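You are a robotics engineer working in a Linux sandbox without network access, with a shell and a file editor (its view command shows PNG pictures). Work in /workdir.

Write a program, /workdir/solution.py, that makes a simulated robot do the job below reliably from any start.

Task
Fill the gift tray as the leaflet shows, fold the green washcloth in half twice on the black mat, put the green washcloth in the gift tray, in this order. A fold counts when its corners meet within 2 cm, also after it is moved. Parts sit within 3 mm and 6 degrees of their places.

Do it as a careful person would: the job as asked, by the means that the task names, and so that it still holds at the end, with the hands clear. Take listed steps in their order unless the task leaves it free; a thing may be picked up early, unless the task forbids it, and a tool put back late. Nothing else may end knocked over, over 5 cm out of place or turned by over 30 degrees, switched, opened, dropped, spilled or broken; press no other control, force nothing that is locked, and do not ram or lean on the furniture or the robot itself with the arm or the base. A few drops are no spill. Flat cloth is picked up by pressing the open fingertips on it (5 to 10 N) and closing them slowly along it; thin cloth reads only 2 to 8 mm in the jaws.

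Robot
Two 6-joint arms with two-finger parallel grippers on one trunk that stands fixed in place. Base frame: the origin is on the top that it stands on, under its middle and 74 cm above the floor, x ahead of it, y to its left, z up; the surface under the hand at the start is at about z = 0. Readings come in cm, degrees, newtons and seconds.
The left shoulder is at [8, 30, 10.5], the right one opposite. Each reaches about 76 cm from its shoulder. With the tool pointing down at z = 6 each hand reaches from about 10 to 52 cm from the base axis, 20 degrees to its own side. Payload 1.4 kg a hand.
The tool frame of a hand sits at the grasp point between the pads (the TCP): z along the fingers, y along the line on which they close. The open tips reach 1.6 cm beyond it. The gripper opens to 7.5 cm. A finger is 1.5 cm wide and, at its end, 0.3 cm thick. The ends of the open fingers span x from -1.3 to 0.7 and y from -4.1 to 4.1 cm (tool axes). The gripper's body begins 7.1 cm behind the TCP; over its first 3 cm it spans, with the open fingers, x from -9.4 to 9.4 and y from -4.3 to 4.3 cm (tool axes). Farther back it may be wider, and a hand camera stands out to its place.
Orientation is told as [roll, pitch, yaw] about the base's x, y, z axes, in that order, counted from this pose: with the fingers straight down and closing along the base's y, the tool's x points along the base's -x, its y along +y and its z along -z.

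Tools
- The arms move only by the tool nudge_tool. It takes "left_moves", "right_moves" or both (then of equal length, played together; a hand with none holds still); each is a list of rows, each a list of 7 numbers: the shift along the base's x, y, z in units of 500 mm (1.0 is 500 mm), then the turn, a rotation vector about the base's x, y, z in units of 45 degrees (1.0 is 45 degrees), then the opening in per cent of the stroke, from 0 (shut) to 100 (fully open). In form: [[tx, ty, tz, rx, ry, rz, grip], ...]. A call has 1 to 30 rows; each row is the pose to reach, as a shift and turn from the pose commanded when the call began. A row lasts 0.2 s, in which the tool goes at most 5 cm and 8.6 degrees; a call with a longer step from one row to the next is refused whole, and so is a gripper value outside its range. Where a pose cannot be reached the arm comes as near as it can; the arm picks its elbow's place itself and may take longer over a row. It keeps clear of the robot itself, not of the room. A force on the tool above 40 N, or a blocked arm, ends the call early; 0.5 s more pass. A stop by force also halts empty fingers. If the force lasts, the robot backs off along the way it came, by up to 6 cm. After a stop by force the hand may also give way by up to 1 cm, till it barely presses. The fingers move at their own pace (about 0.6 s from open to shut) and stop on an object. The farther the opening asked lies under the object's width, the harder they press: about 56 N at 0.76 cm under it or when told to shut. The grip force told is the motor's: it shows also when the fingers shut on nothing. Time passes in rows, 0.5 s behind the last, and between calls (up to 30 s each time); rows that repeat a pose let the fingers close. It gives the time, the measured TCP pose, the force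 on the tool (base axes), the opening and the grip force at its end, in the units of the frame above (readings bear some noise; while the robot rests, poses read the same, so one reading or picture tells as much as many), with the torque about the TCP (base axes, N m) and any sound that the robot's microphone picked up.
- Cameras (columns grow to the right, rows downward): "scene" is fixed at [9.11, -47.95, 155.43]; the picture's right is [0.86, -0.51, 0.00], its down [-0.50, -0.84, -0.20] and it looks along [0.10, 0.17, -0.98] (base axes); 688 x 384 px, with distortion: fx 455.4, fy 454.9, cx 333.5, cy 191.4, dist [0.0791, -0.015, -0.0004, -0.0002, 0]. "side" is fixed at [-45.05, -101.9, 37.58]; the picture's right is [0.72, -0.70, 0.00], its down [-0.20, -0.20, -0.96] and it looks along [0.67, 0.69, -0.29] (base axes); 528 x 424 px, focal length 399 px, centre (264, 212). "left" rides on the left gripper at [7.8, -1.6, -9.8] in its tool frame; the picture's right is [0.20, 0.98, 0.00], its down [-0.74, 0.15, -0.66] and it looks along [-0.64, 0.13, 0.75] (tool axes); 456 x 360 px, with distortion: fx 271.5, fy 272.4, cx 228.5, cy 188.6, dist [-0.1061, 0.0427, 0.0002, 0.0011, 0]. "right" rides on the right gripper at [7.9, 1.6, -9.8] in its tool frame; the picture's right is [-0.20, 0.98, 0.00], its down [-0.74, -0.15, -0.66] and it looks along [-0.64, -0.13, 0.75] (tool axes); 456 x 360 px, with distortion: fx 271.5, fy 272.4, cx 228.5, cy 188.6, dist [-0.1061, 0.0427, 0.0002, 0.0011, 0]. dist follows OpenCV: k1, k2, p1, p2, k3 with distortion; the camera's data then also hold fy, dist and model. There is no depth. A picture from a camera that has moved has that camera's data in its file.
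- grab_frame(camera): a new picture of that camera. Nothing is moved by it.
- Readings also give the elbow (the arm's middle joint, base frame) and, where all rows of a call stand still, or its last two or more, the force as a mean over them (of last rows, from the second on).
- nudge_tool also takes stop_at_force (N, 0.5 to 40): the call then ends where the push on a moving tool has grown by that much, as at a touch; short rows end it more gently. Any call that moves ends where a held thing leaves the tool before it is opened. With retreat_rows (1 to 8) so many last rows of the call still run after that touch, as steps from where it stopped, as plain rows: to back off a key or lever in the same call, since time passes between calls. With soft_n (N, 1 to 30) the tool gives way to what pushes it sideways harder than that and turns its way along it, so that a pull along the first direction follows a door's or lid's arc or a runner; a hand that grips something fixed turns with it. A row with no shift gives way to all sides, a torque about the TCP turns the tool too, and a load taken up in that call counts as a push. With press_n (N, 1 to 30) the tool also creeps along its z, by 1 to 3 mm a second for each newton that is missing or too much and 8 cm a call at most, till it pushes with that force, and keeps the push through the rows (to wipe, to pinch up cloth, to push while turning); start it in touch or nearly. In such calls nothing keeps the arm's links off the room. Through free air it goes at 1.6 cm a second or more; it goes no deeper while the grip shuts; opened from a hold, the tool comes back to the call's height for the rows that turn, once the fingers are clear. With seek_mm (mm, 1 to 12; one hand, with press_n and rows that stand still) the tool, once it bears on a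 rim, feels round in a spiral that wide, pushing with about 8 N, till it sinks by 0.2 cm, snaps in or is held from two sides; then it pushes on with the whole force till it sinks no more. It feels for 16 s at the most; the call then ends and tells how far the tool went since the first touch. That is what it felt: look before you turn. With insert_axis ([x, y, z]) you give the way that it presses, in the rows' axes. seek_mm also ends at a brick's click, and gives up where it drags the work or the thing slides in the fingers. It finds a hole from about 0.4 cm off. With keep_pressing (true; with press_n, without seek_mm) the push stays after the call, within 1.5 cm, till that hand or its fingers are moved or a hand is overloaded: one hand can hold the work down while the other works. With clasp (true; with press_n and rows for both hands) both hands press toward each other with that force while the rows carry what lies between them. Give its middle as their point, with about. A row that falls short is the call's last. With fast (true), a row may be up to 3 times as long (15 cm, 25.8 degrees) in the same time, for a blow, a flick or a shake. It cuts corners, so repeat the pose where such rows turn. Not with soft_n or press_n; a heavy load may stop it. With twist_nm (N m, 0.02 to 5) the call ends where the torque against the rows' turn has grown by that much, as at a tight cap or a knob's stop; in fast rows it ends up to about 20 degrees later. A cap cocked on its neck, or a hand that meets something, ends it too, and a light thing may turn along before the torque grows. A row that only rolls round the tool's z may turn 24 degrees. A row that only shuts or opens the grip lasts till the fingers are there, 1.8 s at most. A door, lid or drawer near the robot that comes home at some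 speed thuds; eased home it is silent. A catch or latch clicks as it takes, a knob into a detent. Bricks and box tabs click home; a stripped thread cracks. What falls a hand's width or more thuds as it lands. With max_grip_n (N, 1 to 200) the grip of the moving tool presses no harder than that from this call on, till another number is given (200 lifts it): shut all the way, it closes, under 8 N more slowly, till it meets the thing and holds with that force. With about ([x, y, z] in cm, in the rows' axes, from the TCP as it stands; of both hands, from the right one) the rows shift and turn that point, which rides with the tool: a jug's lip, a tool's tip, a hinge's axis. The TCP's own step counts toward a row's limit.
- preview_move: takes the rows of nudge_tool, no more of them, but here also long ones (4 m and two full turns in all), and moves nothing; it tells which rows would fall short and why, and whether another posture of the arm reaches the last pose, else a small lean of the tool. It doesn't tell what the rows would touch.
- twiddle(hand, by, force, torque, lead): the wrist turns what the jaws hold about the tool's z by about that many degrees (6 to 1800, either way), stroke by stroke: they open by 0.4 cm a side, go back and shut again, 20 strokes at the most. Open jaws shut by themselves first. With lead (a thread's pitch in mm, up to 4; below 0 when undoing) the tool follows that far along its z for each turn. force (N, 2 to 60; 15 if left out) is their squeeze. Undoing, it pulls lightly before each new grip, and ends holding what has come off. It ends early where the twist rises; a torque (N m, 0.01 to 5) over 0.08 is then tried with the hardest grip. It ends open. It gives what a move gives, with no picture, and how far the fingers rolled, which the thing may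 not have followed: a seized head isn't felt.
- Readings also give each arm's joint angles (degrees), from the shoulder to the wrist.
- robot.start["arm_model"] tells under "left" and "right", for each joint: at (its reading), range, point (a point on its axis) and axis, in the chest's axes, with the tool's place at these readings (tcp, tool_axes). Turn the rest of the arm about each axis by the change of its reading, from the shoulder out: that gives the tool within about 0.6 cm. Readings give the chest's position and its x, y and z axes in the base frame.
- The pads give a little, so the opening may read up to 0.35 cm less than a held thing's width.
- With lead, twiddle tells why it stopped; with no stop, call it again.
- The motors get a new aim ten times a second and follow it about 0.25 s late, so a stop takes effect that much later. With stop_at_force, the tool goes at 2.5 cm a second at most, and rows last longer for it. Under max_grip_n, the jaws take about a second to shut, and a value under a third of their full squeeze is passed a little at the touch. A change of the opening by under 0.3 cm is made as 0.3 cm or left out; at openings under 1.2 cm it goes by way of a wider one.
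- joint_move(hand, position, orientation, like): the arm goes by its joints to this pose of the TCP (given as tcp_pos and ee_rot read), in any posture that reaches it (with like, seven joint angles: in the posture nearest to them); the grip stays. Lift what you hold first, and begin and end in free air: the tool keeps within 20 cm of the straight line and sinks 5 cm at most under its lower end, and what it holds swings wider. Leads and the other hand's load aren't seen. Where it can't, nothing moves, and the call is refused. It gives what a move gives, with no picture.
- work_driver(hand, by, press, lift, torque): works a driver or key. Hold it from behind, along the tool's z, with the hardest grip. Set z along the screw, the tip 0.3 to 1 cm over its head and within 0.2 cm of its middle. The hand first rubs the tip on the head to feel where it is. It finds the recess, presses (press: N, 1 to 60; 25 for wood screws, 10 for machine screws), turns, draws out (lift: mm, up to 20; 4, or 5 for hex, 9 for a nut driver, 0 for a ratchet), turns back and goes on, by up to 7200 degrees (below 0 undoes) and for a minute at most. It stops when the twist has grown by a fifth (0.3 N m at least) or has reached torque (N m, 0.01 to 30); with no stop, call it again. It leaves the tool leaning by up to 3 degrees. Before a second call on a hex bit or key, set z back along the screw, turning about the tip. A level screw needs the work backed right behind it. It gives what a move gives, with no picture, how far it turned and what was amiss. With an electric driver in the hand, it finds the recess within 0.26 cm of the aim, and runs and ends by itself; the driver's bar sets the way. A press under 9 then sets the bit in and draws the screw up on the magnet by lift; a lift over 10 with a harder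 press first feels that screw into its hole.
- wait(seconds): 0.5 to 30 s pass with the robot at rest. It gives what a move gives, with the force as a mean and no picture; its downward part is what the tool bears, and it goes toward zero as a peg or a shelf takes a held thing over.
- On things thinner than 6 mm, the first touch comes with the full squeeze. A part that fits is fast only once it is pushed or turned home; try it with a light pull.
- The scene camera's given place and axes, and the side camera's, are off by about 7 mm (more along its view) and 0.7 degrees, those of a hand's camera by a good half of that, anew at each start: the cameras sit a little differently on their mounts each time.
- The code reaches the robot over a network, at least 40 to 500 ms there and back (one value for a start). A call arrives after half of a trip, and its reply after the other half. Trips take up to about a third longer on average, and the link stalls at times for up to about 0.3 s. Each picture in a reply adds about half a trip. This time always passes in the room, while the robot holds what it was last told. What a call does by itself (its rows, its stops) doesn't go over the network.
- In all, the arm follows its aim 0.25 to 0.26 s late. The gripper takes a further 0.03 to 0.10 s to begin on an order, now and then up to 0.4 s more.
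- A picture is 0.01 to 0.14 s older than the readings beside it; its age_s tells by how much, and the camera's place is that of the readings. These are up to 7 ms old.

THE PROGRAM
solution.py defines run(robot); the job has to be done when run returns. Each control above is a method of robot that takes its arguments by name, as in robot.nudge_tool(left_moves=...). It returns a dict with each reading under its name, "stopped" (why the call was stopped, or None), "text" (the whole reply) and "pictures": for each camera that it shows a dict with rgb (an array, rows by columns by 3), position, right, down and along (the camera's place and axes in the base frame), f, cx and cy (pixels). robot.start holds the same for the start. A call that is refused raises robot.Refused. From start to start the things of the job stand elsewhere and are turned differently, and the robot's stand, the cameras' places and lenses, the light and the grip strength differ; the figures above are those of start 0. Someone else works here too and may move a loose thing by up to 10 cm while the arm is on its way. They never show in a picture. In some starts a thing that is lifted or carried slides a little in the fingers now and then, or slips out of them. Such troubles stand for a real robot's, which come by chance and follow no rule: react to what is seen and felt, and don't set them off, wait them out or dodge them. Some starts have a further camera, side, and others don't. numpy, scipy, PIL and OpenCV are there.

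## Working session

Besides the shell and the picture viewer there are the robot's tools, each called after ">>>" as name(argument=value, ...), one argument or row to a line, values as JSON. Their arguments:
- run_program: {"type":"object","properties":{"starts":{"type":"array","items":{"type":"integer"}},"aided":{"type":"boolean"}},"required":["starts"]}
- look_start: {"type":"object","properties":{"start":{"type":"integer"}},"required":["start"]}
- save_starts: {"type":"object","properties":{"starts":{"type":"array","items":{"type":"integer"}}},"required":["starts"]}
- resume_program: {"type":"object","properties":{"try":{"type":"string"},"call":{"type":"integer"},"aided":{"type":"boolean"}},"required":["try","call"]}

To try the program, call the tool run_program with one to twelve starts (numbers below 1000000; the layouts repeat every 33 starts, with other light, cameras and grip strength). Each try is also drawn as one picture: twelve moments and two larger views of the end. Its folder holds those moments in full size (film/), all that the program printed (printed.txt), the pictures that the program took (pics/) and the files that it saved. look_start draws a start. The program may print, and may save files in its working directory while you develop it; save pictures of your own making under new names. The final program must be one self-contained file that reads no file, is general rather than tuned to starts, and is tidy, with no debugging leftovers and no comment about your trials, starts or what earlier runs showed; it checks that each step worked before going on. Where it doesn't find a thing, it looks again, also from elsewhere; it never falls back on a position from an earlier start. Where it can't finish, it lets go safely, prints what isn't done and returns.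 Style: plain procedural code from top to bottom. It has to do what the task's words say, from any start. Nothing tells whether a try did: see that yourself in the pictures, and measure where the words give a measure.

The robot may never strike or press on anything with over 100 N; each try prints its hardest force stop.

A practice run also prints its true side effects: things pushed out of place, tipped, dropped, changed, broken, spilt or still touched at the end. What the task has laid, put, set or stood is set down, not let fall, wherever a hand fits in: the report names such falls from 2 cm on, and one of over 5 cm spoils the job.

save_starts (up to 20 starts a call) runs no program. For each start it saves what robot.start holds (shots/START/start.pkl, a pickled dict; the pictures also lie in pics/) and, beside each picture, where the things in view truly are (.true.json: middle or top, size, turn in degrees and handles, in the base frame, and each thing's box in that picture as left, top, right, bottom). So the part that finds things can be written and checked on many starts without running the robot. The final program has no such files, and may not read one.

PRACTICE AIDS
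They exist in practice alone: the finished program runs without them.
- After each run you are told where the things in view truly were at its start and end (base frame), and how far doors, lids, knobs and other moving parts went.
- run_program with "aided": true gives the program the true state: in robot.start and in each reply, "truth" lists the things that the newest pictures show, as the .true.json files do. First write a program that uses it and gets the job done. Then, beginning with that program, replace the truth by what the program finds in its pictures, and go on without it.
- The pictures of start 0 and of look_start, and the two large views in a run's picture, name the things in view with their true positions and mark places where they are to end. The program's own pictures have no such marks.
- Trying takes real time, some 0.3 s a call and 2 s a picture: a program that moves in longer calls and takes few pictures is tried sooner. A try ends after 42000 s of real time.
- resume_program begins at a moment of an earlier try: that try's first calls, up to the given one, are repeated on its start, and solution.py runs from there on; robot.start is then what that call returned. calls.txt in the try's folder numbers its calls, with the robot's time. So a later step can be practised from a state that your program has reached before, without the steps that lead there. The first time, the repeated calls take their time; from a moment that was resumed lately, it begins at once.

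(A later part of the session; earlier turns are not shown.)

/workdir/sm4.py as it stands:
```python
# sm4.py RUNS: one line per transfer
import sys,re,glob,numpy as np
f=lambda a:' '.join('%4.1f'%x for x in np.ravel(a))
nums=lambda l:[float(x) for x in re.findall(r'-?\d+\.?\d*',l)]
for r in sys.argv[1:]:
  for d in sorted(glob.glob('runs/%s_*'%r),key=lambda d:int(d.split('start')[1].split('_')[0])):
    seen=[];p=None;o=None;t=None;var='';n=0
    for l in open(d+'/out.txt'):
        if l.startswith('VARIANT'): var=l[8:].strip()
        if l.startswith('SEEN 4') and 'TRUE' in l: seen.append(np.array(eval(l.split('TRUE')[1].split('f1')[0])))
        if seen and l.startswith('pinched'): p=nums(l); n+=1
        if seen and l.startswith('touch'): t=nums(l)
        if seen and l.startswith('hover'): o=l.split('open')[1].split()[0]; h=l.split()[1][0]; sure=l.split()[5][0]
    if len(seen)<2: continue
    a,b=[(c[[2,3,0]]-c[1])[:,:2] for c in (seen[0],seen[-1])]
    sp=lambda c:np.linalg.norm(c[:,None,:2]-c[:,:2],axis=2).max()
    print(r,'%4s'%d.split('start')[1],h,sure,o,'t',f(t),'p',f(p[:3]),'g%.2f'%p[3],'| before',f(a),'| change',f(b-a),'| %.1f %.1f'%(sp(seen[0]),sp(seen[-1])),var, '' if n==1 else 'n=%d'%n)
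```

>>> run_program(
  starts=[209,242,275,308,222,288,321,354,205,203,277,283],
  aided=true,
)

```text
start 209: the program ran to its end; ended at 152 s after 92 calls; force stops 0; side effects: none; picture: runs/027_start209/film.png
truly, at the start (base frame, cm): votive glass middle [45.0, -70.2, 1.8], turned -4.0 degrees; pink votive candle middle [39.4, -58.7, 3.4], turned -59.0 degrees; votive glass middle [5.5, -47.8, 1.8], turned -130.0 degrees; cream votive candle middle [37.5, -51.3, 3.4], turned 83.0 degrees; votive glass middle [15.1, -52.8, 1.8], turned -149.0 degrees; purple votive candle middle [30.7, -61.0, 3.4], turned 167.0 degrees; votive glass middle [28.1, -71.2, 1.8], turned -75.0 degrees; blue votive candle middle [11.9, -64.5, 3.4], turned 26.0 degrees; green washcloth middle [30.2, 0.7, 0.6], its own corners [[14.9, 14.6, 0.6], [16.2, -13.5, 0.6], [44.6, -12.7, 0.6], [43.3, 15.4, 0.6]], 100% lying open; black mat top [29.8, 1.5, 0.3], turned -90.0 degrees; gift tray top [28.8, -28.4, 0.6], turned -90.0 degrees; probe thermometer middle [9.4, -80.0, 0.9], turned 0.0 degrees; jar lid middle [12.2, -88.8, 8.4], turned -150.0 degrees; candle jar middle [12.2, -88.8, 4.5], turned -150.0 degrees; gift tray middle [28.8, -32.0, 1.4], turned -90.0 degrees; copper tray middle [9.5, -89.5, 0.7], turned -88.0 degrees
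truly, at the end (base frame, cm): votive glass middle [45.0, -70.2, 1.8], turned -4.0 degrees; pink votive candle middle [39.4, -58.7, 3.4], turned -59.0 degrees; votive glass middle [5.5, -47.8, 1.8], turned -130.0 degrees; cream votive candle middle [37.5, -51.3, 3.4], turned 83.0 degrees; votive glass middle [15.1, -52.8, 1.8], turned -149.0 degrees; purple votive candle middle [30.7, -61.0, 3.4], turned 167.0 degrees; votive glass middle [28.1, -71.2, 1.8], turned -75.0 degrees; blue votive candle middle [11.9, -64.5, 3.4], turned 26.0 degrees; green washcloth middle [29.5, -26.9, 2.0], its own corners [[23.7, -32.7, 3.1], [24.0, -34.7, 0.9], [23.4, -34.5, 1.5], [24.2, -34.0, 2.3]], 26% lying open; black mat top [29.8, 1.5, 0.3], turned -90.0 degrees; gift tray top [28.8, -28.4, 0.6], turned -90.0 degrees; gift tray middle [28.8, -32.0, 1.4], turned -90.0 degrees; leaflet middle [56.7, -25.0, 13.3], turned -90.0 degrees; candle lid middle [72.8, -39.0, 8.2], turned 110.0 degrees; finished candle middle [72.8, -39.0, 4.3], turned 110.0 degrees

start 242: the program ran to its end; ended at 141 s after 90 calls; force stops 0; side effects: none; picture: runs/027_start242/film.png
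truly, at the start (base frame, cm): votive glass middle [45.0, -70.2, 1.8], turned -4.0 degrees; pink votive candle middle [39.4, -58.7, 3.4], turned -59.0 degrees; votive glass middle [5.5, -47.8, 1.8], turned -130.0 degrees; cream votive candle middle [37.5, -51.3, 3.4], turned 83.0 degrees; votive glass middle [15.1, -52.8, 1.8], turned -149.0 degrees; purple votive candle middle [30.7, -61.0, 3.4], turned 167.0 degrees; votive glass middle [28.1, -71.2, 1.8], turned -75.0 degrees; blue votive candle middle [11.9, -64.5, 3.4], turned 26.0 degrees; green washcloth middle [30.2, 0.7, 0.6], its own corners [[14.9, 14.6, 0.6], [16.2, -13.5, 0.6], [44.6, -12.7, 0.6], [43.3, 15.4, 0.6]], 100% lying open; black mat top [29.8, 1.5, 0.3], turned -90.0 degrees; gift tray top [28.8, -28.4, 0.6], turned -90.0 degrees; probe thermometer middle [9.4, -80.0, 0.9], turned 0.0 degrees; jar lid middle [12.2, -88.8, 8.4], turned -150.0 degrees; candle jar middle [12.2, -88.8, 4.5], turned -150.0 degrees; gift tray middle [28.8, -32.0, 1.4], turned -90.0 degrees; copper tray middle [9.5, -89.5, 0.7], turned -88.0 degrees
truly, at the end (base frame, cm): votive glass middle [45.0, -70.2, 1.8], turned -4.0 degrees; pink votive candle middle [39.4, -58.7, 3.4], turned -59.0 degrees; votive glass middle [5.5, -47.8, 1.8], turned -130.0 degrees; cream votive candle middle [37.5, -51.3, 3.4], turned 83.0 degrees; votive glass middle [15.1, -52.8, 1.8], turned -149.0 degrees; purple votive candle middle [30.7, -61.0, 3.4], turned 167.0 degrees; votive glass middle [28.1, -71.2, 1.8], turned -75.0 degrees; blue votive candle middle [11.9, -64.5, 3.4], turned 26.0 degrees; green washcloth middle [29.2, -26.7, 2.0], its own corners [[24.1, -33.4, 3.2], [24.0, -34.5, 0.9], [23.6, -34.8, 1.5],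 [24.6, -34.3, 2.3]], 26% lying open; black mat top [29.8, 1.5, 0.3], turned -90.0 degrees; gift tray top [28.8, -28.4, 0.6], turned -90.0 degrees; gift tray middle [28.8, -32.0, 1.4], turned -90.0 degrees; leaflet middle [56.7, -25.0, 13.3], turned -90.0 degrees; candle lid middle [72.8, -39.0, 8.2], turned 110.0 degrees; finished candle middle [72.8, -39.0, 4.3], turned 110.0 degrees

start 275: the program ran to its end; ended at 143 s after 90 calls; force stops 0; side effects: none; picture: runs/027_start275/film.png
truly, at the start (base frame, cm): votive glass middle [45.0, -70.2, 1.8], turned -4.0 degrees; pink votive candle middle [39.4, -58.7, 3.4], turned -59.0 degrees; votive glass middle [5.5, -47.8, 1.8], turned -130.0 degrees; cream votive candle middle [37.5, -51.3, 3.4], turned 83.0 degrees; votive glass middle [15.1, -52.8, 1.8], turned -149.0 degrees; purple votive candle middle [30.7, -61.0, 3.4], turned 167.0 degrees; votive glass middle [28.1, -71.2, 1.8], turned -75.0 degrees; blue votive candle middle [11.9, -64.5, 3.4], turned 26.0 degrees; green washcloth middle [30.2, 0.7, 0.6], its own corners [[14.9, 14.6, 0.6], [16.2, -13.5, 0.6], [44.6, -12.7, 0.6], [43.3, 15.4, 0.6]], 100% lying open; black mat top [29.8, 1.5, 0.3], turned -90.0 degrees; gift tray top [28.8, -28.4, 0.6], turned -90.0 degrees; probe thermometer middle [9.4, -80.0, 0.9], turned 0.0 degrees; jar lid middle [12.2, -88.8, 8.4], turned -150.0 degrees; candle jar middle [12.2, -88.8, 4.5], turned -150.0 degrees; gift tray middle [28.8, -32.0, 1.4], turned -90.0 degrees; copper tray middle [9.5, -89.5, 0.7], turned -88.0 degrees
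truly, at the end (base frame, cm): votive glass middle [45.0, -70.2, 1.8], turned -4.0 degrees; pink votive candle middle [39.4, -58.7, 3.4], turned -59.0 degrees; votive glass middle [5.5, -47.8, 1.8], turned -130.0 degrees; cream votive candle middle [37.5, -51.3, 3.4], turned 83.0 degrees; votive glass middle [15.1, -52.8, 1.8], turned -149.0 degrees; purple votive candle middle [30.7, -61.0, 3.4], turned 167.0 degrees; votive glass middle [28.1, -71.2, 1.8], turned -75.0 degrees; blue votive candle middle [11.9, -64.5, 3.4], turned 26.0 degrees; green washcloth middle [29.2, -26.9, 2.0], its own corners [[23.8, -33.6, 3.1], [23.9, -34.2, 0.9], [23.8, -35.0, 1.2], [24.5, -34.6, 2.2]], 26% lying open; black mat top [29.8, 1.5, 0.3], turned -90.0 degrees; gift tray top [28.8, -28.4, 0.6], turned -90.0 degrees; gift tray middle [28.8, -32.0, 1.4], turned -90.0 degrees; leaflet middle [56.7, -25.0, 13.3], turned -90.0 degrees; candle lid middle [72.8, -39.0, 8.2], turned 110.0 degrees

start 308: the program ran to its end; ended at 138 s after 89 calls; force stops 0; side effects: none; picture: runs/027_start308/film.png
truly, at the start (base frame, cm): votive glass middle [45.0, -70.2, 1.8], turned -4.0 degrees; pink votive candle middle [39.4, -58.7, 3.4], turned -59.0 degrees; votive glass middle [5.5, -47.8, 1.8], turned -130.0 degrees; cream votive candle middle [37.5, -51.3, 3.4], turned 83.0 degrees; votive glass middle [15.1, -52.8, 1.8], turned -149.0 degrees; purple votive candle middle [30.7, -61.0, 3.4], turned 167.0 degrees; votive glass middle [28.1, -71.2, 1.8], turned -75.0 degrees; blue votive candle middle [11.9, -64.5, 3.4], turned 26.0 degrees; green washcloth middle [30.2, 0.7, 0.6], its own corners [[14.9, 14.6, 0.6], [16.2, -13.5, 0.6], [44.6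, -12.7, 0.6], [43.3, 15.4, 0.6]], 100% lying open; black mat top [29.8, 1.5, 0.3], turned -90.0 degrees; gift tray top [28.8, -28.4, 0.6], turned -90.0 degrees; probe thermometer middle [9.4, -80.0, 0.9], turned 0.0 degrees; jar lid middle [12.2, -88.8, 8.4], turned -150.0 degrees; candle jar middle [12.2, -88.8, 4.5], turned -150.0 degrees; gift tray middle [28.8, -32.0, 1.4], turned -90.0 degrees; copper tray middle [9.5, -89.5, 0.7], turned -88.0 degrees
truly, at the end (base frame, cm): votive glass middle [45.0, -70.2, 1.8], turned -4.0 degrees; pink votive candle middle [39.4, -58.7, 3.4], turned -59.0 degrees; votive glass middle [5.5, -47.8, 1.8], turned -130.0 degrees; cream votive candle middle [37.5, -51.3, 3.4], turned 83.0 degrees; votive glass middle [15.1, -52.8, 1.8], turned -149.0 degrees; purple votive candle middle [30.7, -61.0, 3.4], turned 167.0 degrees; votive glass middle [28.1, -71.2, 1.8], turned -75.0 degrees; blue votive candle middle [11.9, -64.5, 3.4], turned 26.0 degrees; green washcloth middle [28.9, -26.3, 2.0], its own corners [[23.7, -32.8, 3.2], [24.2, -34.3, 0.9], [24.0, -35.0, 1.3], [24.1, -33.8, 2.3]], 27% lying open; black mat top [29.8, 1.5, 0.3], turned -90.0 degrees; gift tray top [28.8, -28.4, 0.6], turned -90.0 degrees; gift tray middle [28.8, -32.0, 1.4], turned -90.0 degrees; leaflet middle [56.7, -25.0, 13.3], turned -90.0 degrees; candle lid middle [72.8, -39.0, 8.2], turned 110.0 degrees

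start 222: the program ran to its end; ended at 147 s after 96 calls; force stops 0; side effects: none; picture: runs/027_start222/film.png
truly, at the start (base frame, cm): votive glass middle [41.0, -30.2, 1.8], turned -65.0 degrees; pink votive candle middle [24.4, -38.7, 3.4], turned -125.0 degrees; votive glass middle [58.9, -28.3, 1.8], turned 29.0 degrees; cream votive candle middle [9.3, -12.8, 3.4], turned 41.0 degrees; votive glass middle [33.8, -42.2, 1.8], turned 137.0 degrees; purple votive candle middle [50.1, -20.2, 3.4], turned 82.0 degrees; votive glass middle [41.8, -22.2, 1.8], turned 89.0 degrees; blue votive candle middle [26.7, -23.9, 3.4], turned -41.0 degrees; green washcloth middle [30.2, 30.5, 0.6], its own corners [[15.0, 44.4, 0.6], [16.2, 16.3, 0.6], [44.5, 17.1, 0.6], [43.4, 45.2, 0.6]], 100% lying open; black mat top [29.8, 31.5, 0.3], turned -90.0 degrees; gift tray top [28.8, 1.6, 0.6], turned -90.0 degrees; gift tray middle [28.8, -2.0, 1.4], turned -90.0 degrees; leaflet middle [56.7, 5.0, 13.3], turned -90.0 degrees; waxed wick middle [72.0, -30.7, 6.5], turned 90.0 degrees; waxed wick middle [72.0, -25.9, 6.5], turned 90.0 degrees; waxed wick middle [72.0, -35.5, 6.5], turned 90.0 degrees
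truly, at the end (base frame, cm): votive glass middle [41.0, -30.2, 1.8], turned -65.0 degrees; pink votive candle middle [24.4, -38.7, 3.4], turned -125.0 degrees; votive glass middle [58.9, -28.3, 1.8], turned 29.0 degrees; cream votive candle middle [9.3, -12.8, 3.4], turned 41.0 degrees; votive glass middle [33.8, -42.2, 1.8], turned 137.0 degrees; purple votive candle middle [50.1, -20.2, 3.4], turned 82.0 degrees; votive glass middle [41.8, -22.2, 1.8], turned 89.0 degrees; blue votive candle middle [26.7, -23.9, 3.4], turned -41.0 degrees; green washcloth middle [29.6, 3.7, 2.0], its own corners [[23.7, -1.0, 3.9], [24.2, -4.4, 0.9], [23.7, -4.3, 1.5], [23.6, -2.8, 2.2]], 27% lying open; black mat top [29.8, 31.5, 0.3], turned -90.0 degrees; gift tray top [28.8, 1.6, 0.6], turned -90.0 degrees; gift tray middle [28.8, -2.0, 1.4], turned -90.0 degrees; leaflet middle [56.7, 5.0, 13.3], turned -90.0 degrees; candle lid middle [72.8, -9.0, 8.2], turned 110.0 degrees; finished candle middle [72.8, -9.0, 4.3], turned 110.0 degrees; waxed wick middle [72.0, -25.9, 6.5], turned 90.0 degrees

start 288: the program ran to its end; ended at 185 s after 95 calls; force stops 0; side effects: none; picture: runs/027_start288/film.png
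truly, at the start (base frame, cm): votive glass middle [41.0, -30.2, 1.8], turned -65.0 degrees; pink votive candle middle [24.4, -38.7, 3.4], turned -125.0 degrees; votive glass middle [58.9, -28.3, 1.8], turned 29.0 degrees; cream votive candle middle [9.3, -12.8, 3.4], turned 41.0 degrees; votive glass middle [33.8, -42.2, 1.8], turned 137.0 degrees; purple votive candle middle [50.1, -20.2, 3.4], turned 82.0 degrees; votive glass middle [41.8, -22.2, 1.8], turned 89.0 degrees; blue votive candle middle [26.7, -23.9, 3.4], turned -41.0 degrees; green washcloth middle [30.2, 30.5, 0.6], its own corners [[15.0, 44.4, 0.6], [16.2, 16.3, 0.6], [44.5, 17.1, 0.6], [43.4, 45.2, 0.6]], 100% lying open; black mat top [29.8, 31.5, 0.3], turned -90.0 degrees; gift tray top [28.8, 1.6, 0.6], turned -90.0 degrees; gift tray middle [28.8, -2.0, 1.4], turned -90.0 degrees; leaflet middle [56.7, 5.0, 13.3], turned -90.0 degrees; waxed wick middle [72.0, -30.7, 6.5], turned 90.0 degrees; waxed wick middle [72.0, -25.9, 6.5], turned 90.0 degrees; waxed wick middle [72.0, -35.5, 6.5], turned 90.0 degrees
truly, at the end (base frame, cm): votive glass middle [41.0, -30.2, 1.8], turned -65.0 degrees; pink votive candle middle [24.4, -38.7, 3.4], turned -125.0 degrees; votive glass middle [58.9, -28.3, 1.8], turned 29.0 degrees; cream votive candle middle [9.3, -12.8, 3.4], turned 41.0 degrees; votive glass middle [33.8, -42.2, 1.8], turned 137.0 degrees; purple votive candle middle [50.1, -20.2, 3.4], turned 82.0 degrees; votive glass middle [41.8, -22.2, 1.8], turned 89.0 degrees; blue votive candle middle [26.7, -23.9, 3.4], turned -41.0 degrees; green washcloth middle [29.5, 3.3, 2.1], its own corners [[23.5, -2.2, 3.7], [24.1, -4.2, 0.9], [23.2, -4.2, 1.6], [23.8, -4.1, 2.3]], 25%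 lying open; black mat top [29.8, 31.5, 0.3], turned -90.0 degrees; gift tray top [28.8, 1.6, 0.6], turned -90.0 degrees; gift tray middle [28.8, -2.0, 1.4], turned -90.0 degrees; leaflet middle [56.7, 5.0, 13.3], turned -90.0 degrees; candle lid middle [72.8, -9.0, 8.2], turned 110.0 degrees; finished candle middle [72.8, -9.0, 4.3], turned 110.0 degrees; waxed wick middle [72.0, -25.9, 6.5], turned 90.0 degrees

start 321: the program ran to its end; ended at 238 s after 118 calls; force stops 0; side effects: none; picture: runs/027_start321/film.png
truly, at the start (base frame, cm): votive glass middle [41.0, -30.2, 1.8], turned -65.0 degrees; pink votive candle middle [24.4, -38.7, 3.4], turned -125.0 degrees; votive glass middle [58.9, -28.3, 1.8], turned 29.0 degrees; cream votive candle middle [9.3, -12.8, 3.4], turned 41.0 degrees; votive glass middle [33.8, -42.2, 1.8], turned 137.0 degrees; purple votive candle middle [50.1, -20.2, 3.4], turned 82.0 degrees; votive glass middle [41.8, -22.2, 1.8], turned 89.0 degrees; blue votive candle middle [26.7, -23.9, 3.4], turned -41.0 degrees; green washcloth middle [30.2, 30.5, 0.6], its own corners [[15.0, 44.4, 0.6], [16.2, 16.3, 0.6], [44.5, 17.1, 0.6], [43.4, 45.2, 0.6]], 100% lying open; black mat top [29.8, 31.5, 0.3], turned -90.0 degrees; gift tray top [28.8, 1.6, 0.6], turned -90.0 degrees; gift tray middle [28.8, -2.0, 1.4], turned -90.0 degrees; leaflet middle [56.7, 5.0, 13.3], turned -90.0 degrees; waxed wick middle [72.0, -30.7, 6.5], turned 90.0 degrees; waxed wick middle [72.0, -25.9, 6.5], turned 90.0 degrees; waxed wick middle [72.0, -35.5, 6.5], turned 90.0 degrees
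truly, at the end (base frame, cm): votive glass middle [41.0, -30.2, 1.8], turned -65.0 degrees; pink votive candle middle [24.4, -38.7, 3.4], turned -125.0 degrees; votive glass middle [58.9, -28.3, 1.8], turned 29.0 degrees; cream votive candle middle [9.3, -12.8, 3.4], turned 41.0 degrees; votive glass middle [33.8, -42.2, 1.8], turned 137.0 degrees; purple votive candle middle [50.1, -20.2, 3.4], turned 82.0 degrees; votive glass middle [41.8, -22.2, 1.8], turned 89.0 degrees; blue votive candle middle [26.7, -23.9, 3.4], turned -41.0 degrees; green washcloth middle [29.9, 3.4, 2.1], its own corners [[23.7, -2.1, 3.0], [25.2, -3.9, 0.9], [23.4, -3.8, 0.9], [23.6, -3.8, 1.8]], 26% lying open; black mat top [29.8, 31.5, 0.3], turned -90.0 degrees; gift tray top [28.8, 1.6, 0.6], turned -90.0 degrees; gift tray middle [28.8, -2.0, 1.4], turned -90.0 degrees; leaflet middle [56.7, 5.0, 13.3], turned -90.0 degrees; finished candle middle [72.8, -9.0, 4.3], turned 110.0 degrees; waxed wick middle [72.0, -25.9, 6.5], turned 90.0 degrees

start 354: the program ran to its end; ended at 166 s after 93 calls; force stops 0; side effects: none; picture: runs/027_start354/film.png
truly, at the start (base frame, cm): votive glass middle [41.0, -30.2, 1.8], turned -65.0 degrees; pink votive candle middle [24.4, -38.7, 3.4], turned -125.0 degrees; votive glass middle [58.9, -28.3, 1.8], turned 29.0 degrees; cream votive candle middle [9.3, -12.8, 3.4], turned 41.0 degrees; votive glass middle [33.8, -42.2, 1.8], turned 137.0 degrees; purple votive candle middle [50.1, -20.2, 3.4], turned 82.0 degrees; votive glass middle [41.8, -22.2, 1.8], turned 89.0 degrees; blue votive candle middle [26.7, -23.9, 3.4], turned -41.0 degrees; green washcloth middle [30.2, 30.5, 0.6], its own corners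 [[15.0, 44.4, 0.6], [16.2, 16.3, 0.6], [44.5, 17.1, 0.6], [43.4, 45.2, 0.6]], 100% lying open; black mat top [29.8, 31.5, 0.3], turned -90.0 degrees; gift tray top [28.8, 1.6, 0.6], turned -90.0 degrees; gift tray middle [28.8, -2.0, 1.4], turned -90.0 degrees; leaflet middle [56.7, 5.0, 13.3], turned -90.0 degrees; waxed wick middle [72.0, -30.7, 6.5], turned 90.0 degrees; waxed wick middle [72.0, -25.9, 6.5], turned 90.0 degrees; waxed wick middle [72.0, -35.5, 6.5], turned 90.0 degrees
truly, at the end (base frame, cm): votive glass middle [41.0, -30.2, 1.8], turned -65.0 degrees; pink votive candle middle [24.4, -38.7, 3.4], turned -125.0 degrees; votive glass middle [58.9, -28.3, 1.8], turned 29.0 degrees; cream votive candle middle [9.3, -12.8, 3.4], turned 41.0 degrees; votive glass middle [33.8, -42.2, 1.8], turned 137.0 degrees; purple votive candle middle [50.1, -20.2, 3.4], turned 82.0 degrees; votive glass middle [41.8, -22.2, 1.8], turned 89.0 degrees; blue votive candle middle [26.7, -23.9, 3.4], turned -41.0 degrees; green washcloth middle [29.7, 3.9, 2.1], its own corners [[24.6, -2.6, 3.6], [24.6, -3.8, 0.9], [23.8, -4.1, 1.6], [24.5, -3.2, 2.3]], 27% lying open; black mat top [29.8, 31.5, 0.3], turned -90.0 degrees; gift tray top [28.8, 1.6, 0.6], turned -90.0 degrees; gift tray middle [28.8, -2.0, 1.4], turned -90.0 degrees; leaflet middle [56.7, 5.0, 13.3], turned -90.0 degrees; candle lid middle [72.8, -9.0, 8.2], turned 110.0 degrees; finished candle middle [72.8, -9.0, 4.3], turned 110.0 degrees; waxed wick middle [72.0, -25.9, 6.5], turned 90.0 degrees

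start 205: the program ran to its end; ended at 141 s after 89 calls; force stops 0; side effects: none; picture: runs/027_start205/film.png
truly, at the start (base frame, cm): votive glass middle [7.6, -49.4, 1.8], turned 15.0 degrees; pink votive candle middle [24.3, -59.5, 3.4], turned -118.0 degrees; votive glass middle [12.1, -61.0, 1.8], turned 4.0 degrees; cream votive candle middle [12.7, -69.1, 3.4], turned -143.0 degrees; votive glass middle [36.8, -55.9, 1.8], turned 22.0 degrees; purple votive candle middle [45.4, -64.7, 3.4], turned 74.0 degrees; votive glass middle [44.8, -55.3, 1.8], turned 179.0 degrees; blue votive candle middle [32.1, -69.5, 3.4], turned -28.0 degrees; green washcloth middle [29.9, 1.4, 0.6], its own corners [[14.9, 15.6, 0.6], [15.6, -12.5, 0.6], [44.0, -12.3, 0.6], [43.3, 15.8, 0.6]], 100% lying open; black mat top [29.8, 1.5, 0.3], turned -90.0 degrees; gift tray top [28.8, -28.4, 0.6], turned -90.0 degrees; probe thermometer middle [9.4, -80.0, 0.9], turned 0.0 degrees; jar lid middle [12.2, -88.8, 8.4], turned -150.0 degrees; candle jar middle [12.2, -88.8, 4.5], turned -150.0 degrees; copper tray middle [9.5, -89.5, 0.7], turned -88.0 degrees; plastic beaker middle [4.9, -90.0, 3.5], turned -58.0 degrees
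truly, at the end (base frame, cm): votive glass middle [7.6, -49.4, 1.8], turned 15.0 degrees; pink votive candle middle [24.3, -59.5, 3.4], turned -118.0 degrees; votive glass middle [12.1, -61.0, 1.8], turned 4.0 degrees; cream votive candle middle [12.7, -69.1, 3.4], turned -143.0 degrees; votive glass middle [36.8, -55.9, 1.8], turned 22.0 degrees; purple votive candle middle [45.4, -64.7, 3.4], turned 74.0 degrees; votive glass middle [44.8, -55.3, 1.8], turned 179.0 degrees; blue votive candle middle [32.1, -69.5, 3.4], turned -28.0 degrees; green washcloth middle [29.0, -27.5, 2.0], its own corners [[23.7, -34.7, 3.4], [24.0, -34.9, 0.9], [23.4, -35.1, 1.7], [24.4, -35.6, 1.8]], 26% lying open; black mat top [29.8, 1.5, 0.3], turned -90.0 degrees; gift tray top [28.8, -28.4, 0.6], turned -90.0 degrees; gift tray middle [28.8, -32.0, 1.4], turned -90.0 degrees; leaflet middle [56.7, -25.0, 13.3], turned -90.0 degrees

start 203: the program ran to its end; ended at 136 s after 89 calls; force stops 0; side effects: none; picture: runs/027_start203/film.png
truly, at the start (base frame, cm): votive glass middle [11.6, -52.6, 1.8], turned 13.0 degrees; pink votive candle middle [46.2, -62.8, 3.4], turned 101.0 degrees; votive glass middle [7.1, -68.6, 1.8], turned 125.0 degrees; cream votive candle middle [4.0, -57.5, 3.4], turned -178.0 degrees; votive glass middle [36.8, -61.2, 1.8], turned -93.0 degrees; purple votive candle middle [43.3, -51.9, 3.4], turned -59.0 degrees; votive glass middle [28.4, -51.6, 1.8], turned -54.0 degrees; blue votive candle middle [36.7, -68.7, 3.4], turned -7.0 degrees; green washcloth middle [29.9, 1.4, 0.6], its own corners [[14.9, 15.6, 0.6], [15.6, -12.5, 0.6], [44.0, -12.3, 0.6], [43.3, 15.8, 0.6]], 100% lying open; black mat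 top [29.8, 1.5, 0.3], turned -90.0 degrees; gift tray top [28.8, -28.4, 0.6], turned -90.0 degrees; probe thermometer middle [9.4, -80.0, 0.9], turned 0.0 degrees; jar lid middle [12.2, -88.8, 8.4], turned -150.0 degrees; candle jar middle [12.2, -88.8, 4.5], turned -150.0 degrees; copper tray middle [9.5, -89.5, 0.7], turned -88.0 degrees; plastic beaker middle [4.9, -90.0, 3.5], turned -58.0 degrees
truly, at the end (base frame, cm): votive glass middle [11.6, -52.6, 1.8], turned 13.0 degrees; pink votive candle middle [46.2, -62.8, 3.4], turned 101.0 degrees; votive glass middle [7.1, -68.6, 1.8], turned 125.0 degrees; cream votive candle middle [4.0, -57.5, 3.4], turned -178.0 degrees; votive glass middle [36.8, -61.2, 1.8], turned -93.0 degrees; purple votive candle middle [43.3, -51.9, 3.4], turned -59.0 degrees; votive glass middle [28.4, -51.6, 1.8], turned -54.0 degrees; blue votive candle middle [36.7, -68.7, 3.4], turned -7.0 degrees; green washcloth middle [29.2, -27.2, 2.0], its own corners [[23.8, -34.5, 3.4], [23.9, -34.4, 0.9], [23.8, -35.3, 1.2], [24.1, -35.1, 1.9]], 26% lying open; black mat top [29.8, 1.5, 0.3], turned -90.0 degrees; gift tray top [28.8, -28.4, 0.6], turned -90.0 degrees; gift tray middle [28.8, -32.0, 1.4], turned -90.0 degrees; leaflet middle [56.7, -25.0, 13.3], turned -90.0 degrees; candle lid middle [72.8, -39.0, 8.2], turned 110.0 degrees

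start 277: the program ran to its end; ended at 173 s after 95 calls; force stops 0; side effects: none; picture: runs/027_start277/film.png
truly, at the start (base frame, cm): votive glass middle [11.4, -13.8, 1.8], turned 115.0 degrees; pink votive candle middle [21.2, -30.0, 3.4], turned 126.0 degrees; votive glass middle [27.4, -20.6, 1.8], turned 86.0 degrees; cream votive candle middle [40.4, -20.9, 3.4], turned -73.0 degrees; votive glass middle [54.9, -22.4, 1.8], turned 16.0 degrees; purple votive candle middle [33.2, -41.9, 3.4], turned 178.0 degrees; votive glass middle [31.2, -30.9, 1.8], turned 52.0 degrees; blue votive candle middle [22.0, -37.7, 3.4], turned 178.0 degrees; green washcloth middle [29.9, 31.4, 0.6], its own corners [[14.9, 45.6, 0.6], [15.6, 17.5, 0.6], [44.0, 17.7, 0.6], [43.3, 45.8, 0.6]], 100% lying open; black mat top [29.8, 31.5, 0.3], turned -90.0 degrees; gift tray top [28.8, 1.6, 0.6], turned -90.0 degrees; leaflet middle [56.3, 6.6, 13.3], turned -91.0 degrees; gift tray middle [28.8, -2.0, 1.4], turned -90.0 degrees; waxed wick middle [72.0, -30.7, 6.5], turned 90.0 degrees; waxed wick middle [72.0, -25.9, 6.5], turned 90.0 degrees; waxed wick middle [72.0, -35.5, 6.5], turned 90.0 degrees
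truly, at the end (base frame, cm): votive glass middle [11.4, -13.8, 1.8], turned 115.0 degrees; pink votive candle middle [21.2, -30.0, 3.4], turned 126.0 degrees; votive glass middle [27.4, -20.6, 1.8], turned 86.0 degrees; cream votive candle middle [40.4, -20.9, 3.4], turned -73.0 degrees; votive glass middle [54.9, -22.4, 1.8], turned 16.0 degrees; purple votive candle middle [33.2, -41.9, 3.4], turned 178.0 degrees; votive glass middle [31.2, -30.9, 1.8], turned 52.0 degrees; blue votive candle middle [22.0, -37.7, 3.4], turned 178.0 degrees; green washcloth middle [29.5, 3.9, 2.1], its own corners [[24.6, -2.2, 3.8], [25.6, -3.3, 0.9], [23.9, -4.1, 1.2], [24.0, -4.2, 2.0]], 26% lying open; black mat top [29.8, 31.5, 0.3], turned -90.0 degrees; gift tray top [28.8, 1.6, 0.6], turned -90.0 degrees; gift tray middle [28.8, -2.0, 1.4], turned -90.0 degrees; leaflet middle [56.3, 6.6, 13.3], turned -91.0 degrees; finished candle middle [72.8, -9.0, 4.3], turned 110.0 degrees; waxed wick middle [72.0, -25.9, 6.5], turned 90.0 degrees

start 283: the program ran to its end; ended at 151 s after 93 calls; force stops 0; side effects: none; picture: runs/027_start283/film.png
truly, at the start (base frame, cm): votive glass middle [35.7, -24.2, 1.8], turned 9.0 degrees; pink votive candle middle [19.0, -39.6, 3.4], turned 53.0 degrees; votive glass middle [44.7, -40.7, 1.8], turned -91.0 degrees; cream votive candle middle [49.3, -26.6, 3.4], turned 111.0 degrees; votive glass middle [24.9, -22.3, 1.8], turned 18.0 degrees; purple votive candle middle [16.7, -24.6, 3.4], turned 151.0 degrees; votive glass middle [11.7, -13.1, 1.8], turned 172.0 degrees; blue votive candle middle [-4.0, -13.9, 3.4], turned -118.0 degrees; green washcloth middle [29.9, 31.4, 0.6], its own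 corners [[14.9, 45.6, 0.6], [15.6, 17.5, 0.6], [44.0, 17.7, 0.6], [43.3, 45.8, 0.6]], 100% lying open; black mat top [29.8, 31.5, 0.3], turned -90.0 degrees; gift tray top [28.8, 1.6, 0.6], turned -90.0 degrees; gift tray middle [28.8, -2.0, 1.4], turned -90.0 degrees; leaflet middle [56.7, 5.0, 13.3], turned -90.0 degrees; waxed wick middle [72.0, -30.7, 6.5], turned 90.0 degrees; waxed wick middle [72.0, -25.9, 6.5], turned 90.0 degrees; waxed wick middle [72.0, -35.5, 6.5], turned 90.0 degrees
truly, at the end (base frame, cm): votive glass middle [35.7, -24.2, 1.8], turned 9.0 degrees; pink votive candle middle [19.0, -39.6, 3.4], turned 53.0 degrees; votive glass middle [44.7, -40.7, 1.8], turned -91.0 degrees; cream votive candle middle [49.3, -26.6, 3.4], turned 111.0 degrees; votive glass middle [24.9, -22.3, 1.8], turned 18.0 degrees; purple votive candle middle [16.7, -24.6, 3.4], turned 151.0 degrees; votive glass middle [11.7, -13.1, 1.8], turned 172.0 degrees; blue votive candle middle [-4.0, -13.9, 3.4], turned -118.0 degrees; green washcloth middle [29.6, 2.9, 2.0], its own corners [[23.9, -4.2, 3.3], [23.7, -4.4, 0.9], [23.6, -4.1, 1.7], [24.2, -4.0, 2.3]], 26% lying open; black mat top [29.8, 31.5, 0.3], turned -90.0 degrees; gift tray top [28.8, 1.6, 0.6], turned -90.0 degrees; gift tray middle [28.8, -2.0, 1.4], turned -90.0 degrees; leaflet middle [56.7, 5.0, 13.3], turned -90.0 degrees; waxed wick middle [72.0, -25.9, 6.5], turned 90.0 degrees
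```

```bash
cd /workdir; python3 sm.py 027 c; python3 sm5.py 027; python3 sm4.py 027; grep -h -B1 -A0 "^pulled" runs/027_*/out.txt | grep pulled | cut -c1-200
```

```text
203 g0.55/0.36 F1(0.1 -0.9|0.2 -0.4) g0.81 [0.6 0.2|0.0 -0.5|0.2 -0.5]=0.9 g1.12 [-0.1 -0.1|-0.1 -0.9|0.2 -0.7]=0.9
205 g0.46/0.36 F1(0.0 -0.9|-0.1 -0.1) g0.76 [0.3 0.5|-0.2 -0.2|0.1 -0.7]=1.2 g1.09 [-0.3 0.2|-0.6 -0.2|0.4 -0.7]=1.1
209 g0.51/0.51 F1(0.1 -1.1|0.0 0.0) g0.88 [0.5 1.8|-0.1 0.0|0.4 0.5]=1.9 g1.09 [-0.3 2.0|-0.6 0.2|0.2 0.7]=2.0
222 g0.36/0.34 F1(-0.5 -1.3|0.0 0.3) g0.75 [0.0 3.6|0.0 0.2|-0.1 1.8]=3.6 g1.12 [-0.5 3.4|-0.5 0.1|-0.6 1.6]=3.4
242 g0.33/0.36 F1(-0.2 -1.1|-0.1 -0.1) g0.87 [0.6 1.5|-0.2 -0.1|0.4 0.7]=1.8 g1.08 [0.1 1.1|-0.4 -0.3|0.6 0.2]=1.5
275 g0.35/0.51 F1(0.0 -1.1|0.1 -0.1) g0.81 [0.9 1.2|0.0 -0.1|0.5 0.2]=1.6 g1.08 [-0.1 0.6|-0.1 -0.8|0.6 -0.4]=1.4
277 g0.36/0.38 F1(-0.5 -1.3|-1.5 -0.4) g0.82 [0.0 1.9|-1.5 -0.1|-1.1 -0.3]=2.5 g1.06 [-1.0 1.1|-1.7 -0.8|-1.6 -0.9]=2.1
283 g0.36/0.45 F1(0.5 -1.1|0.7 0.7) g0.84 [0.9 0.8|0.2 0.5|0.8 0.4]=1.2 g1.11 [0.2 0.2|-0.1 0.3|0.5 0.4]=0.6
288 g0.36/0.58 F1(0.2 -0.8|-0.5 0.2) g0.79 [0.1 2.1|-0.7 0.4|-0.1 0.5]=2.1 g1.15 [-0.6 2.0|-0.9 0.0|-0.3 0.1]=2.1
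308 g0.33/0.35 F1(-0.1 -1.1|0.1 0.0) g0.8 [0.4 2.1|0.0 0.0|0.1 1.1]=2.1 g1.1 [-0.5 1.5|-0.2 -0.7|-0.1 0.5]=2.2
321 g0.36/0.0 g0.63/0.61 F1(-0.1 -1.1|-1.4 0.1) g0.57 [-0.8 2.6|-1.3 0.3|-1.3 0.7]=2.7 g1.1 [-1.5 1.8|-1.8 0.1|-1.6 0.1]=2.3
354 g0.37/0.33 F1(-0.1 -1.0|-0.5 0.0) g0.81 [0.5 1.9|-0.6 0.0|0.0 0.8]=2.2 g1.11 [0.0 1.2|-0.8 -0.3|-0.1 0.6]=1.7
027  203 F1  0.1 -0.9 p  0.1  0.4  0.5 g 0.81 0.70 0.70 | c1  0.0  0.0 |  0.0 -0.5 |  0.2 -0.5 |  0.6  0.2 | sides 12.8 13.4 13.4 14.0 False [ 2.6 -0.2  0. ] 
027  205 F1  0.0 -0.9 p  0.1  0.5  0.4 g 0.76 0.73 0.73 | c1  0.0  0.0 | -0.2 -0.2 |  0.1 -0.7 |  0.3  0.5 | sides 12.8 13.6 13.3 13.8 False [1.84 0.04 0.  ] 
027  209 F1  0.1 -1.1 p  0.1  0.4  0.4 g 0.88 0.88 0.85 | c1  0.0  0.0 | -0.1  0.0 |  0.4  0.5 |  0.5  1.8 | sides 13.4 13.6 14.3 13.9 False [ 3.2 -0.9  0. ] 
027  222 F1 -0.5 -1.3 p -0.1  0.7  0.7 g 0.75 0.68 0.60 | c1  0.0  0.0 |  0.0  0.2 | -0.1  1.8 |  0.0  3.6 | sides 14.6 13.4 14.7 13.2 False [ 2.8 -1.2  0. ] 
027  242 F1 -0.2 -1.1 p  0.1  0.4  0.4 g 0.87 0.84 0.78 | c1  0.0  0.0 | -0.2 -0.1 |  0.4  0.7 |  0.6  1.5 | sides 12.9 13.6 14.2 14.0 False [ 2.47 -0.86  0.  ] 
027  275 F1  0.0 -1.1 p  0.0  0.4  0.4 g 0.81 0.78 0.78 | c1 -0.1  0.2 |  0.0 -0.1 |  0.5  0.2 |  0.9  1.2 | sides 13.2 13.5 14.0 13.7 False [ 2.55 -0.66  0.  ] 
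027  277 F1 -0.5 -1.3 p -0.1  0.8  0.7 g 0.82 0.72 0.43 | c1  0.0  0.0 | -1.5 -0.1 | -1.1 -0.3 |  0.0  1.9 | sides 13.8 13.7 14.2 14.4 False [ 2.25 -0.46  0.  ] 
027  283 F1  0.5 -1.1 p -0.2  0.4  0.6 g 0.84 0.72 0.72 | c1  0.0  0.0 |  0.2  0.5 |  0.8  0.4 |  0.9  0.8 | sides 13.5 13.0 14.1 13.5 False [1.85 0.24 0.  ] 
027  288 F1  0.2 -0.8 p  0.0  0.7  0.6 g 0.79 0.72 0.72 | c1  0.0  0.2 | -0.7  0.4 | -0.1  0.5 |  0.1  2.1 | sides 13.5 13.7 14.3 13.8 False [ 3. -1.  0.] 
027  308 F1 -0.1 -1.1 p -0.0  0.4  0.5 g 0.80 0.75 0.72 | c1  0.0  0.0 |  0.0  0.0 |  0.1  1.1 |  0.4  2.1 | sides 13.4 13.5 14.3 13.7 False [ 2.2 -1.   0. ] 
027  321 F1 -0.1 -1.1 p  0.1  0.7  0.7 g 0.57 0.55 0.47 | c1  0.0  0.0 | -1.3  0.3 | -1.3  0.7 | -0.8  2.6 | sides 13.4 13.7 14.6 14.3 False [ 2.2 -1.2  0. ] 
027  354 F1 -0.1 -1.0 p  0.0  0.5  0.6 g 0.81 0.74 0.70 | c1  0.0  0.1 | -0.6  0.0 |  0.0  0.8 |  0.5  1.9 | sides 13.5 13.7 14.9 14.1 False [ 2.57 -1.16  0.  ] 
027  203 r T 6.50 t -0.2  0.2  0.3 p  0.5 -0.1  1.1 g1.12 | before  0.0 -0.5  0.2 -0.5  0.6  0.2 | change -0.1 -0.4  0.0 -0.2 -0.7 -0.3 | 0.9 0.9  
027  205 r T 6.50 t -0.1  0.1  0.3 p  0.4 -0.4  1.1 g1.09 | before -0.2 -0.2  0.1 -0.7  0.3  0.5 | change -0.4 -0.0  0.3 -0.0 -0.6 -0.3 | 1.2 1.1  
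027  209 r F 5.85 t -0.1  0.1  0.3 p -0.1 -0.1  1.2 g1.09 | before -0.1  0.0  0.4  0.5  0.5  1.8 | change -0.5  0.2 -0.2  0.2 -0.8  0.2 | 1.9 2.0  
027  222 l F 5.85 t -0.0 -0.1  0.4 p  0.1 -0.7  1.3 g1.12 | before  0.0  0.2 -0.1  1.8  0.0  3.6 | change -0.5 -0.1 -0.5 -0.2 -0.5 -0.2 | 3.6 3.4  
027  242 r F 5.90 t -0.0 -0.0  0.3 p  0.6  0.1  1.2 g1.08 | before -0.2 -0.1  0.4  0.7  0.6  1.5 | change -0.2 -0.2  0.2 -0.5 -0.5 -0.4 | 1.8 1.5  
027  275 r T 6.05 t -0.2  0.1  0.3 p  0.4  0.1  1.0 g1.08 | before  0.0 -0.1  0.5  0.2  0.9  1.2 | change -0.1 -0.7  0.1 -0.6 -1.0 -0.6 | 1.6 1.4  
027  277 l T 6.40 t  0.1  0.0  0.4 p  0.5 -0.8  1.3 g1.06 | before -1.5 -0.1 -1.1 -0.3  0.0  1.9 | change -0.2 -0.7 -0.5 -0.6 -1.0 -0.8 | 2.5 2.1  
027  283 l F 6.50 t -0.1 -0.0  0.4 p  0.1 -0.8  1.1 g1.11 | before  0.2  0.5  0.8  0.4  0.9  0.8 | change -0.3 -0.2 -0.3 -0.0 -0.7 -0.6 | 1.2 0.6  
027  288 l F 6.15 t  0.2  0.1  0.3 p  0.5 -0.7  1.1 g1.15 | before -0.7  0.4 -0.1  0.5  0.1  2.1 | change -0.2 -0.4 -0.2 -0.4 -0.7 -0.1 | 2.1 2.1  
027  308 r F 5.85 t -0.2  0.1  0.3 p  0.5 -0.0  1.1 g1.10 | before  0.0  0.0  0.1  1.1  0.4  2.1 | change -0.2 -0.7 -0.2 -0.6 -0.9 -0.6 | 2.1 2.2  
027  321 l F 6.05 t -0.1  0.2  0.4 p -0.0 -1.0  1.0 g1.10 | before -1.3  0.3 -1.3  0.7 -0.8  2.6 | change -0.5 -0.2 -0.3 -0.6 -0.7 -0.8 | 2.7 2.3  
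027  354 l F 6.00 t -0.1 -0.1  0.4 p  0.5 -0.8  1.3 g1.11 | before -0.6  0.0  0.0  0.8  0.5  1.9 | change -0.2 -0.3 -0.1 -0.2 -0.5 -0.7 | 2.2 1.7  
pulled 0.9560219298334065  TRUE [[17.8, 13.1, 3.7], [16.4, -13.5, 0.6], [16.4, -13.5, 1.8], [16.4, 12.6, 4.3]] f1 1.5 0.0 all 26.6
pulled 1.1206076266564189  TRUE [[17.1, 43.2, 2.9], [16.5, 16.3, 0.6], [16.5, 16.6, 1.8], [15.0, 42.8, 3.2]] f1 2.1 0.3 all 26.9
pulled 0.9604688451925103  TRUE [[17.0, 14.2, 2.6], [16.6, -13.5, 0.6], [16.5, -13.5, 1.6], [16.3, 13.1, 4.1]] f1 1.3 0.1 all 27.7
pulled 0.9918873987368926  TRUE [[17.7, 13.6, 3.7], [16.5, -13.3, 0.6], [16.6, -13.4, 1.6], [16.3, 13.0, 4.3]] f1 1.5 0.1 all 27.0
pulled 0.7484269606001739  TRUE [[17.3, 43.8, 2.9], [17.3, 17.4, 0.6], [15.8, 17.3, 1.5], [16.2, 43.7, 4.1]] f1 1.1 1.5 all 26.5
pulled 1.283016195710509  TRUE [[17.0, 43.9, 1.7], [16.3, 16.5, 0.6], [15.7, 16.9, 1.8], [15.8, 43.6, 3.7]] f1 1.2 0.7 all 27.4
pulled 0.9139361965437516  TRUE [[17.0, 14.3, 2.0], [16.7, -13.5, 0.6], [16.8, -13.5, 1.7], [16.2, 13.0, 3.9]] f1 1.5 0.1 all 27.8
pulled 1.137270814077688  TRUE [[17.1, 42.7, 2.6], [16.6, 16.3, 0.6], [15.3, 16.6, 0.7], [16.0, 42.3, 4.4]] f1 1.2 1.3 all 26.4
pulled 1.4714471407533907  TRUE [[16.3, 44.0, 2.0], [16.7, 16.3, 0.6], [16.2, 16.5, 1.8], [15.7, 42.7, 4.2]] f1 1.4 0.5 all 27.7
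```

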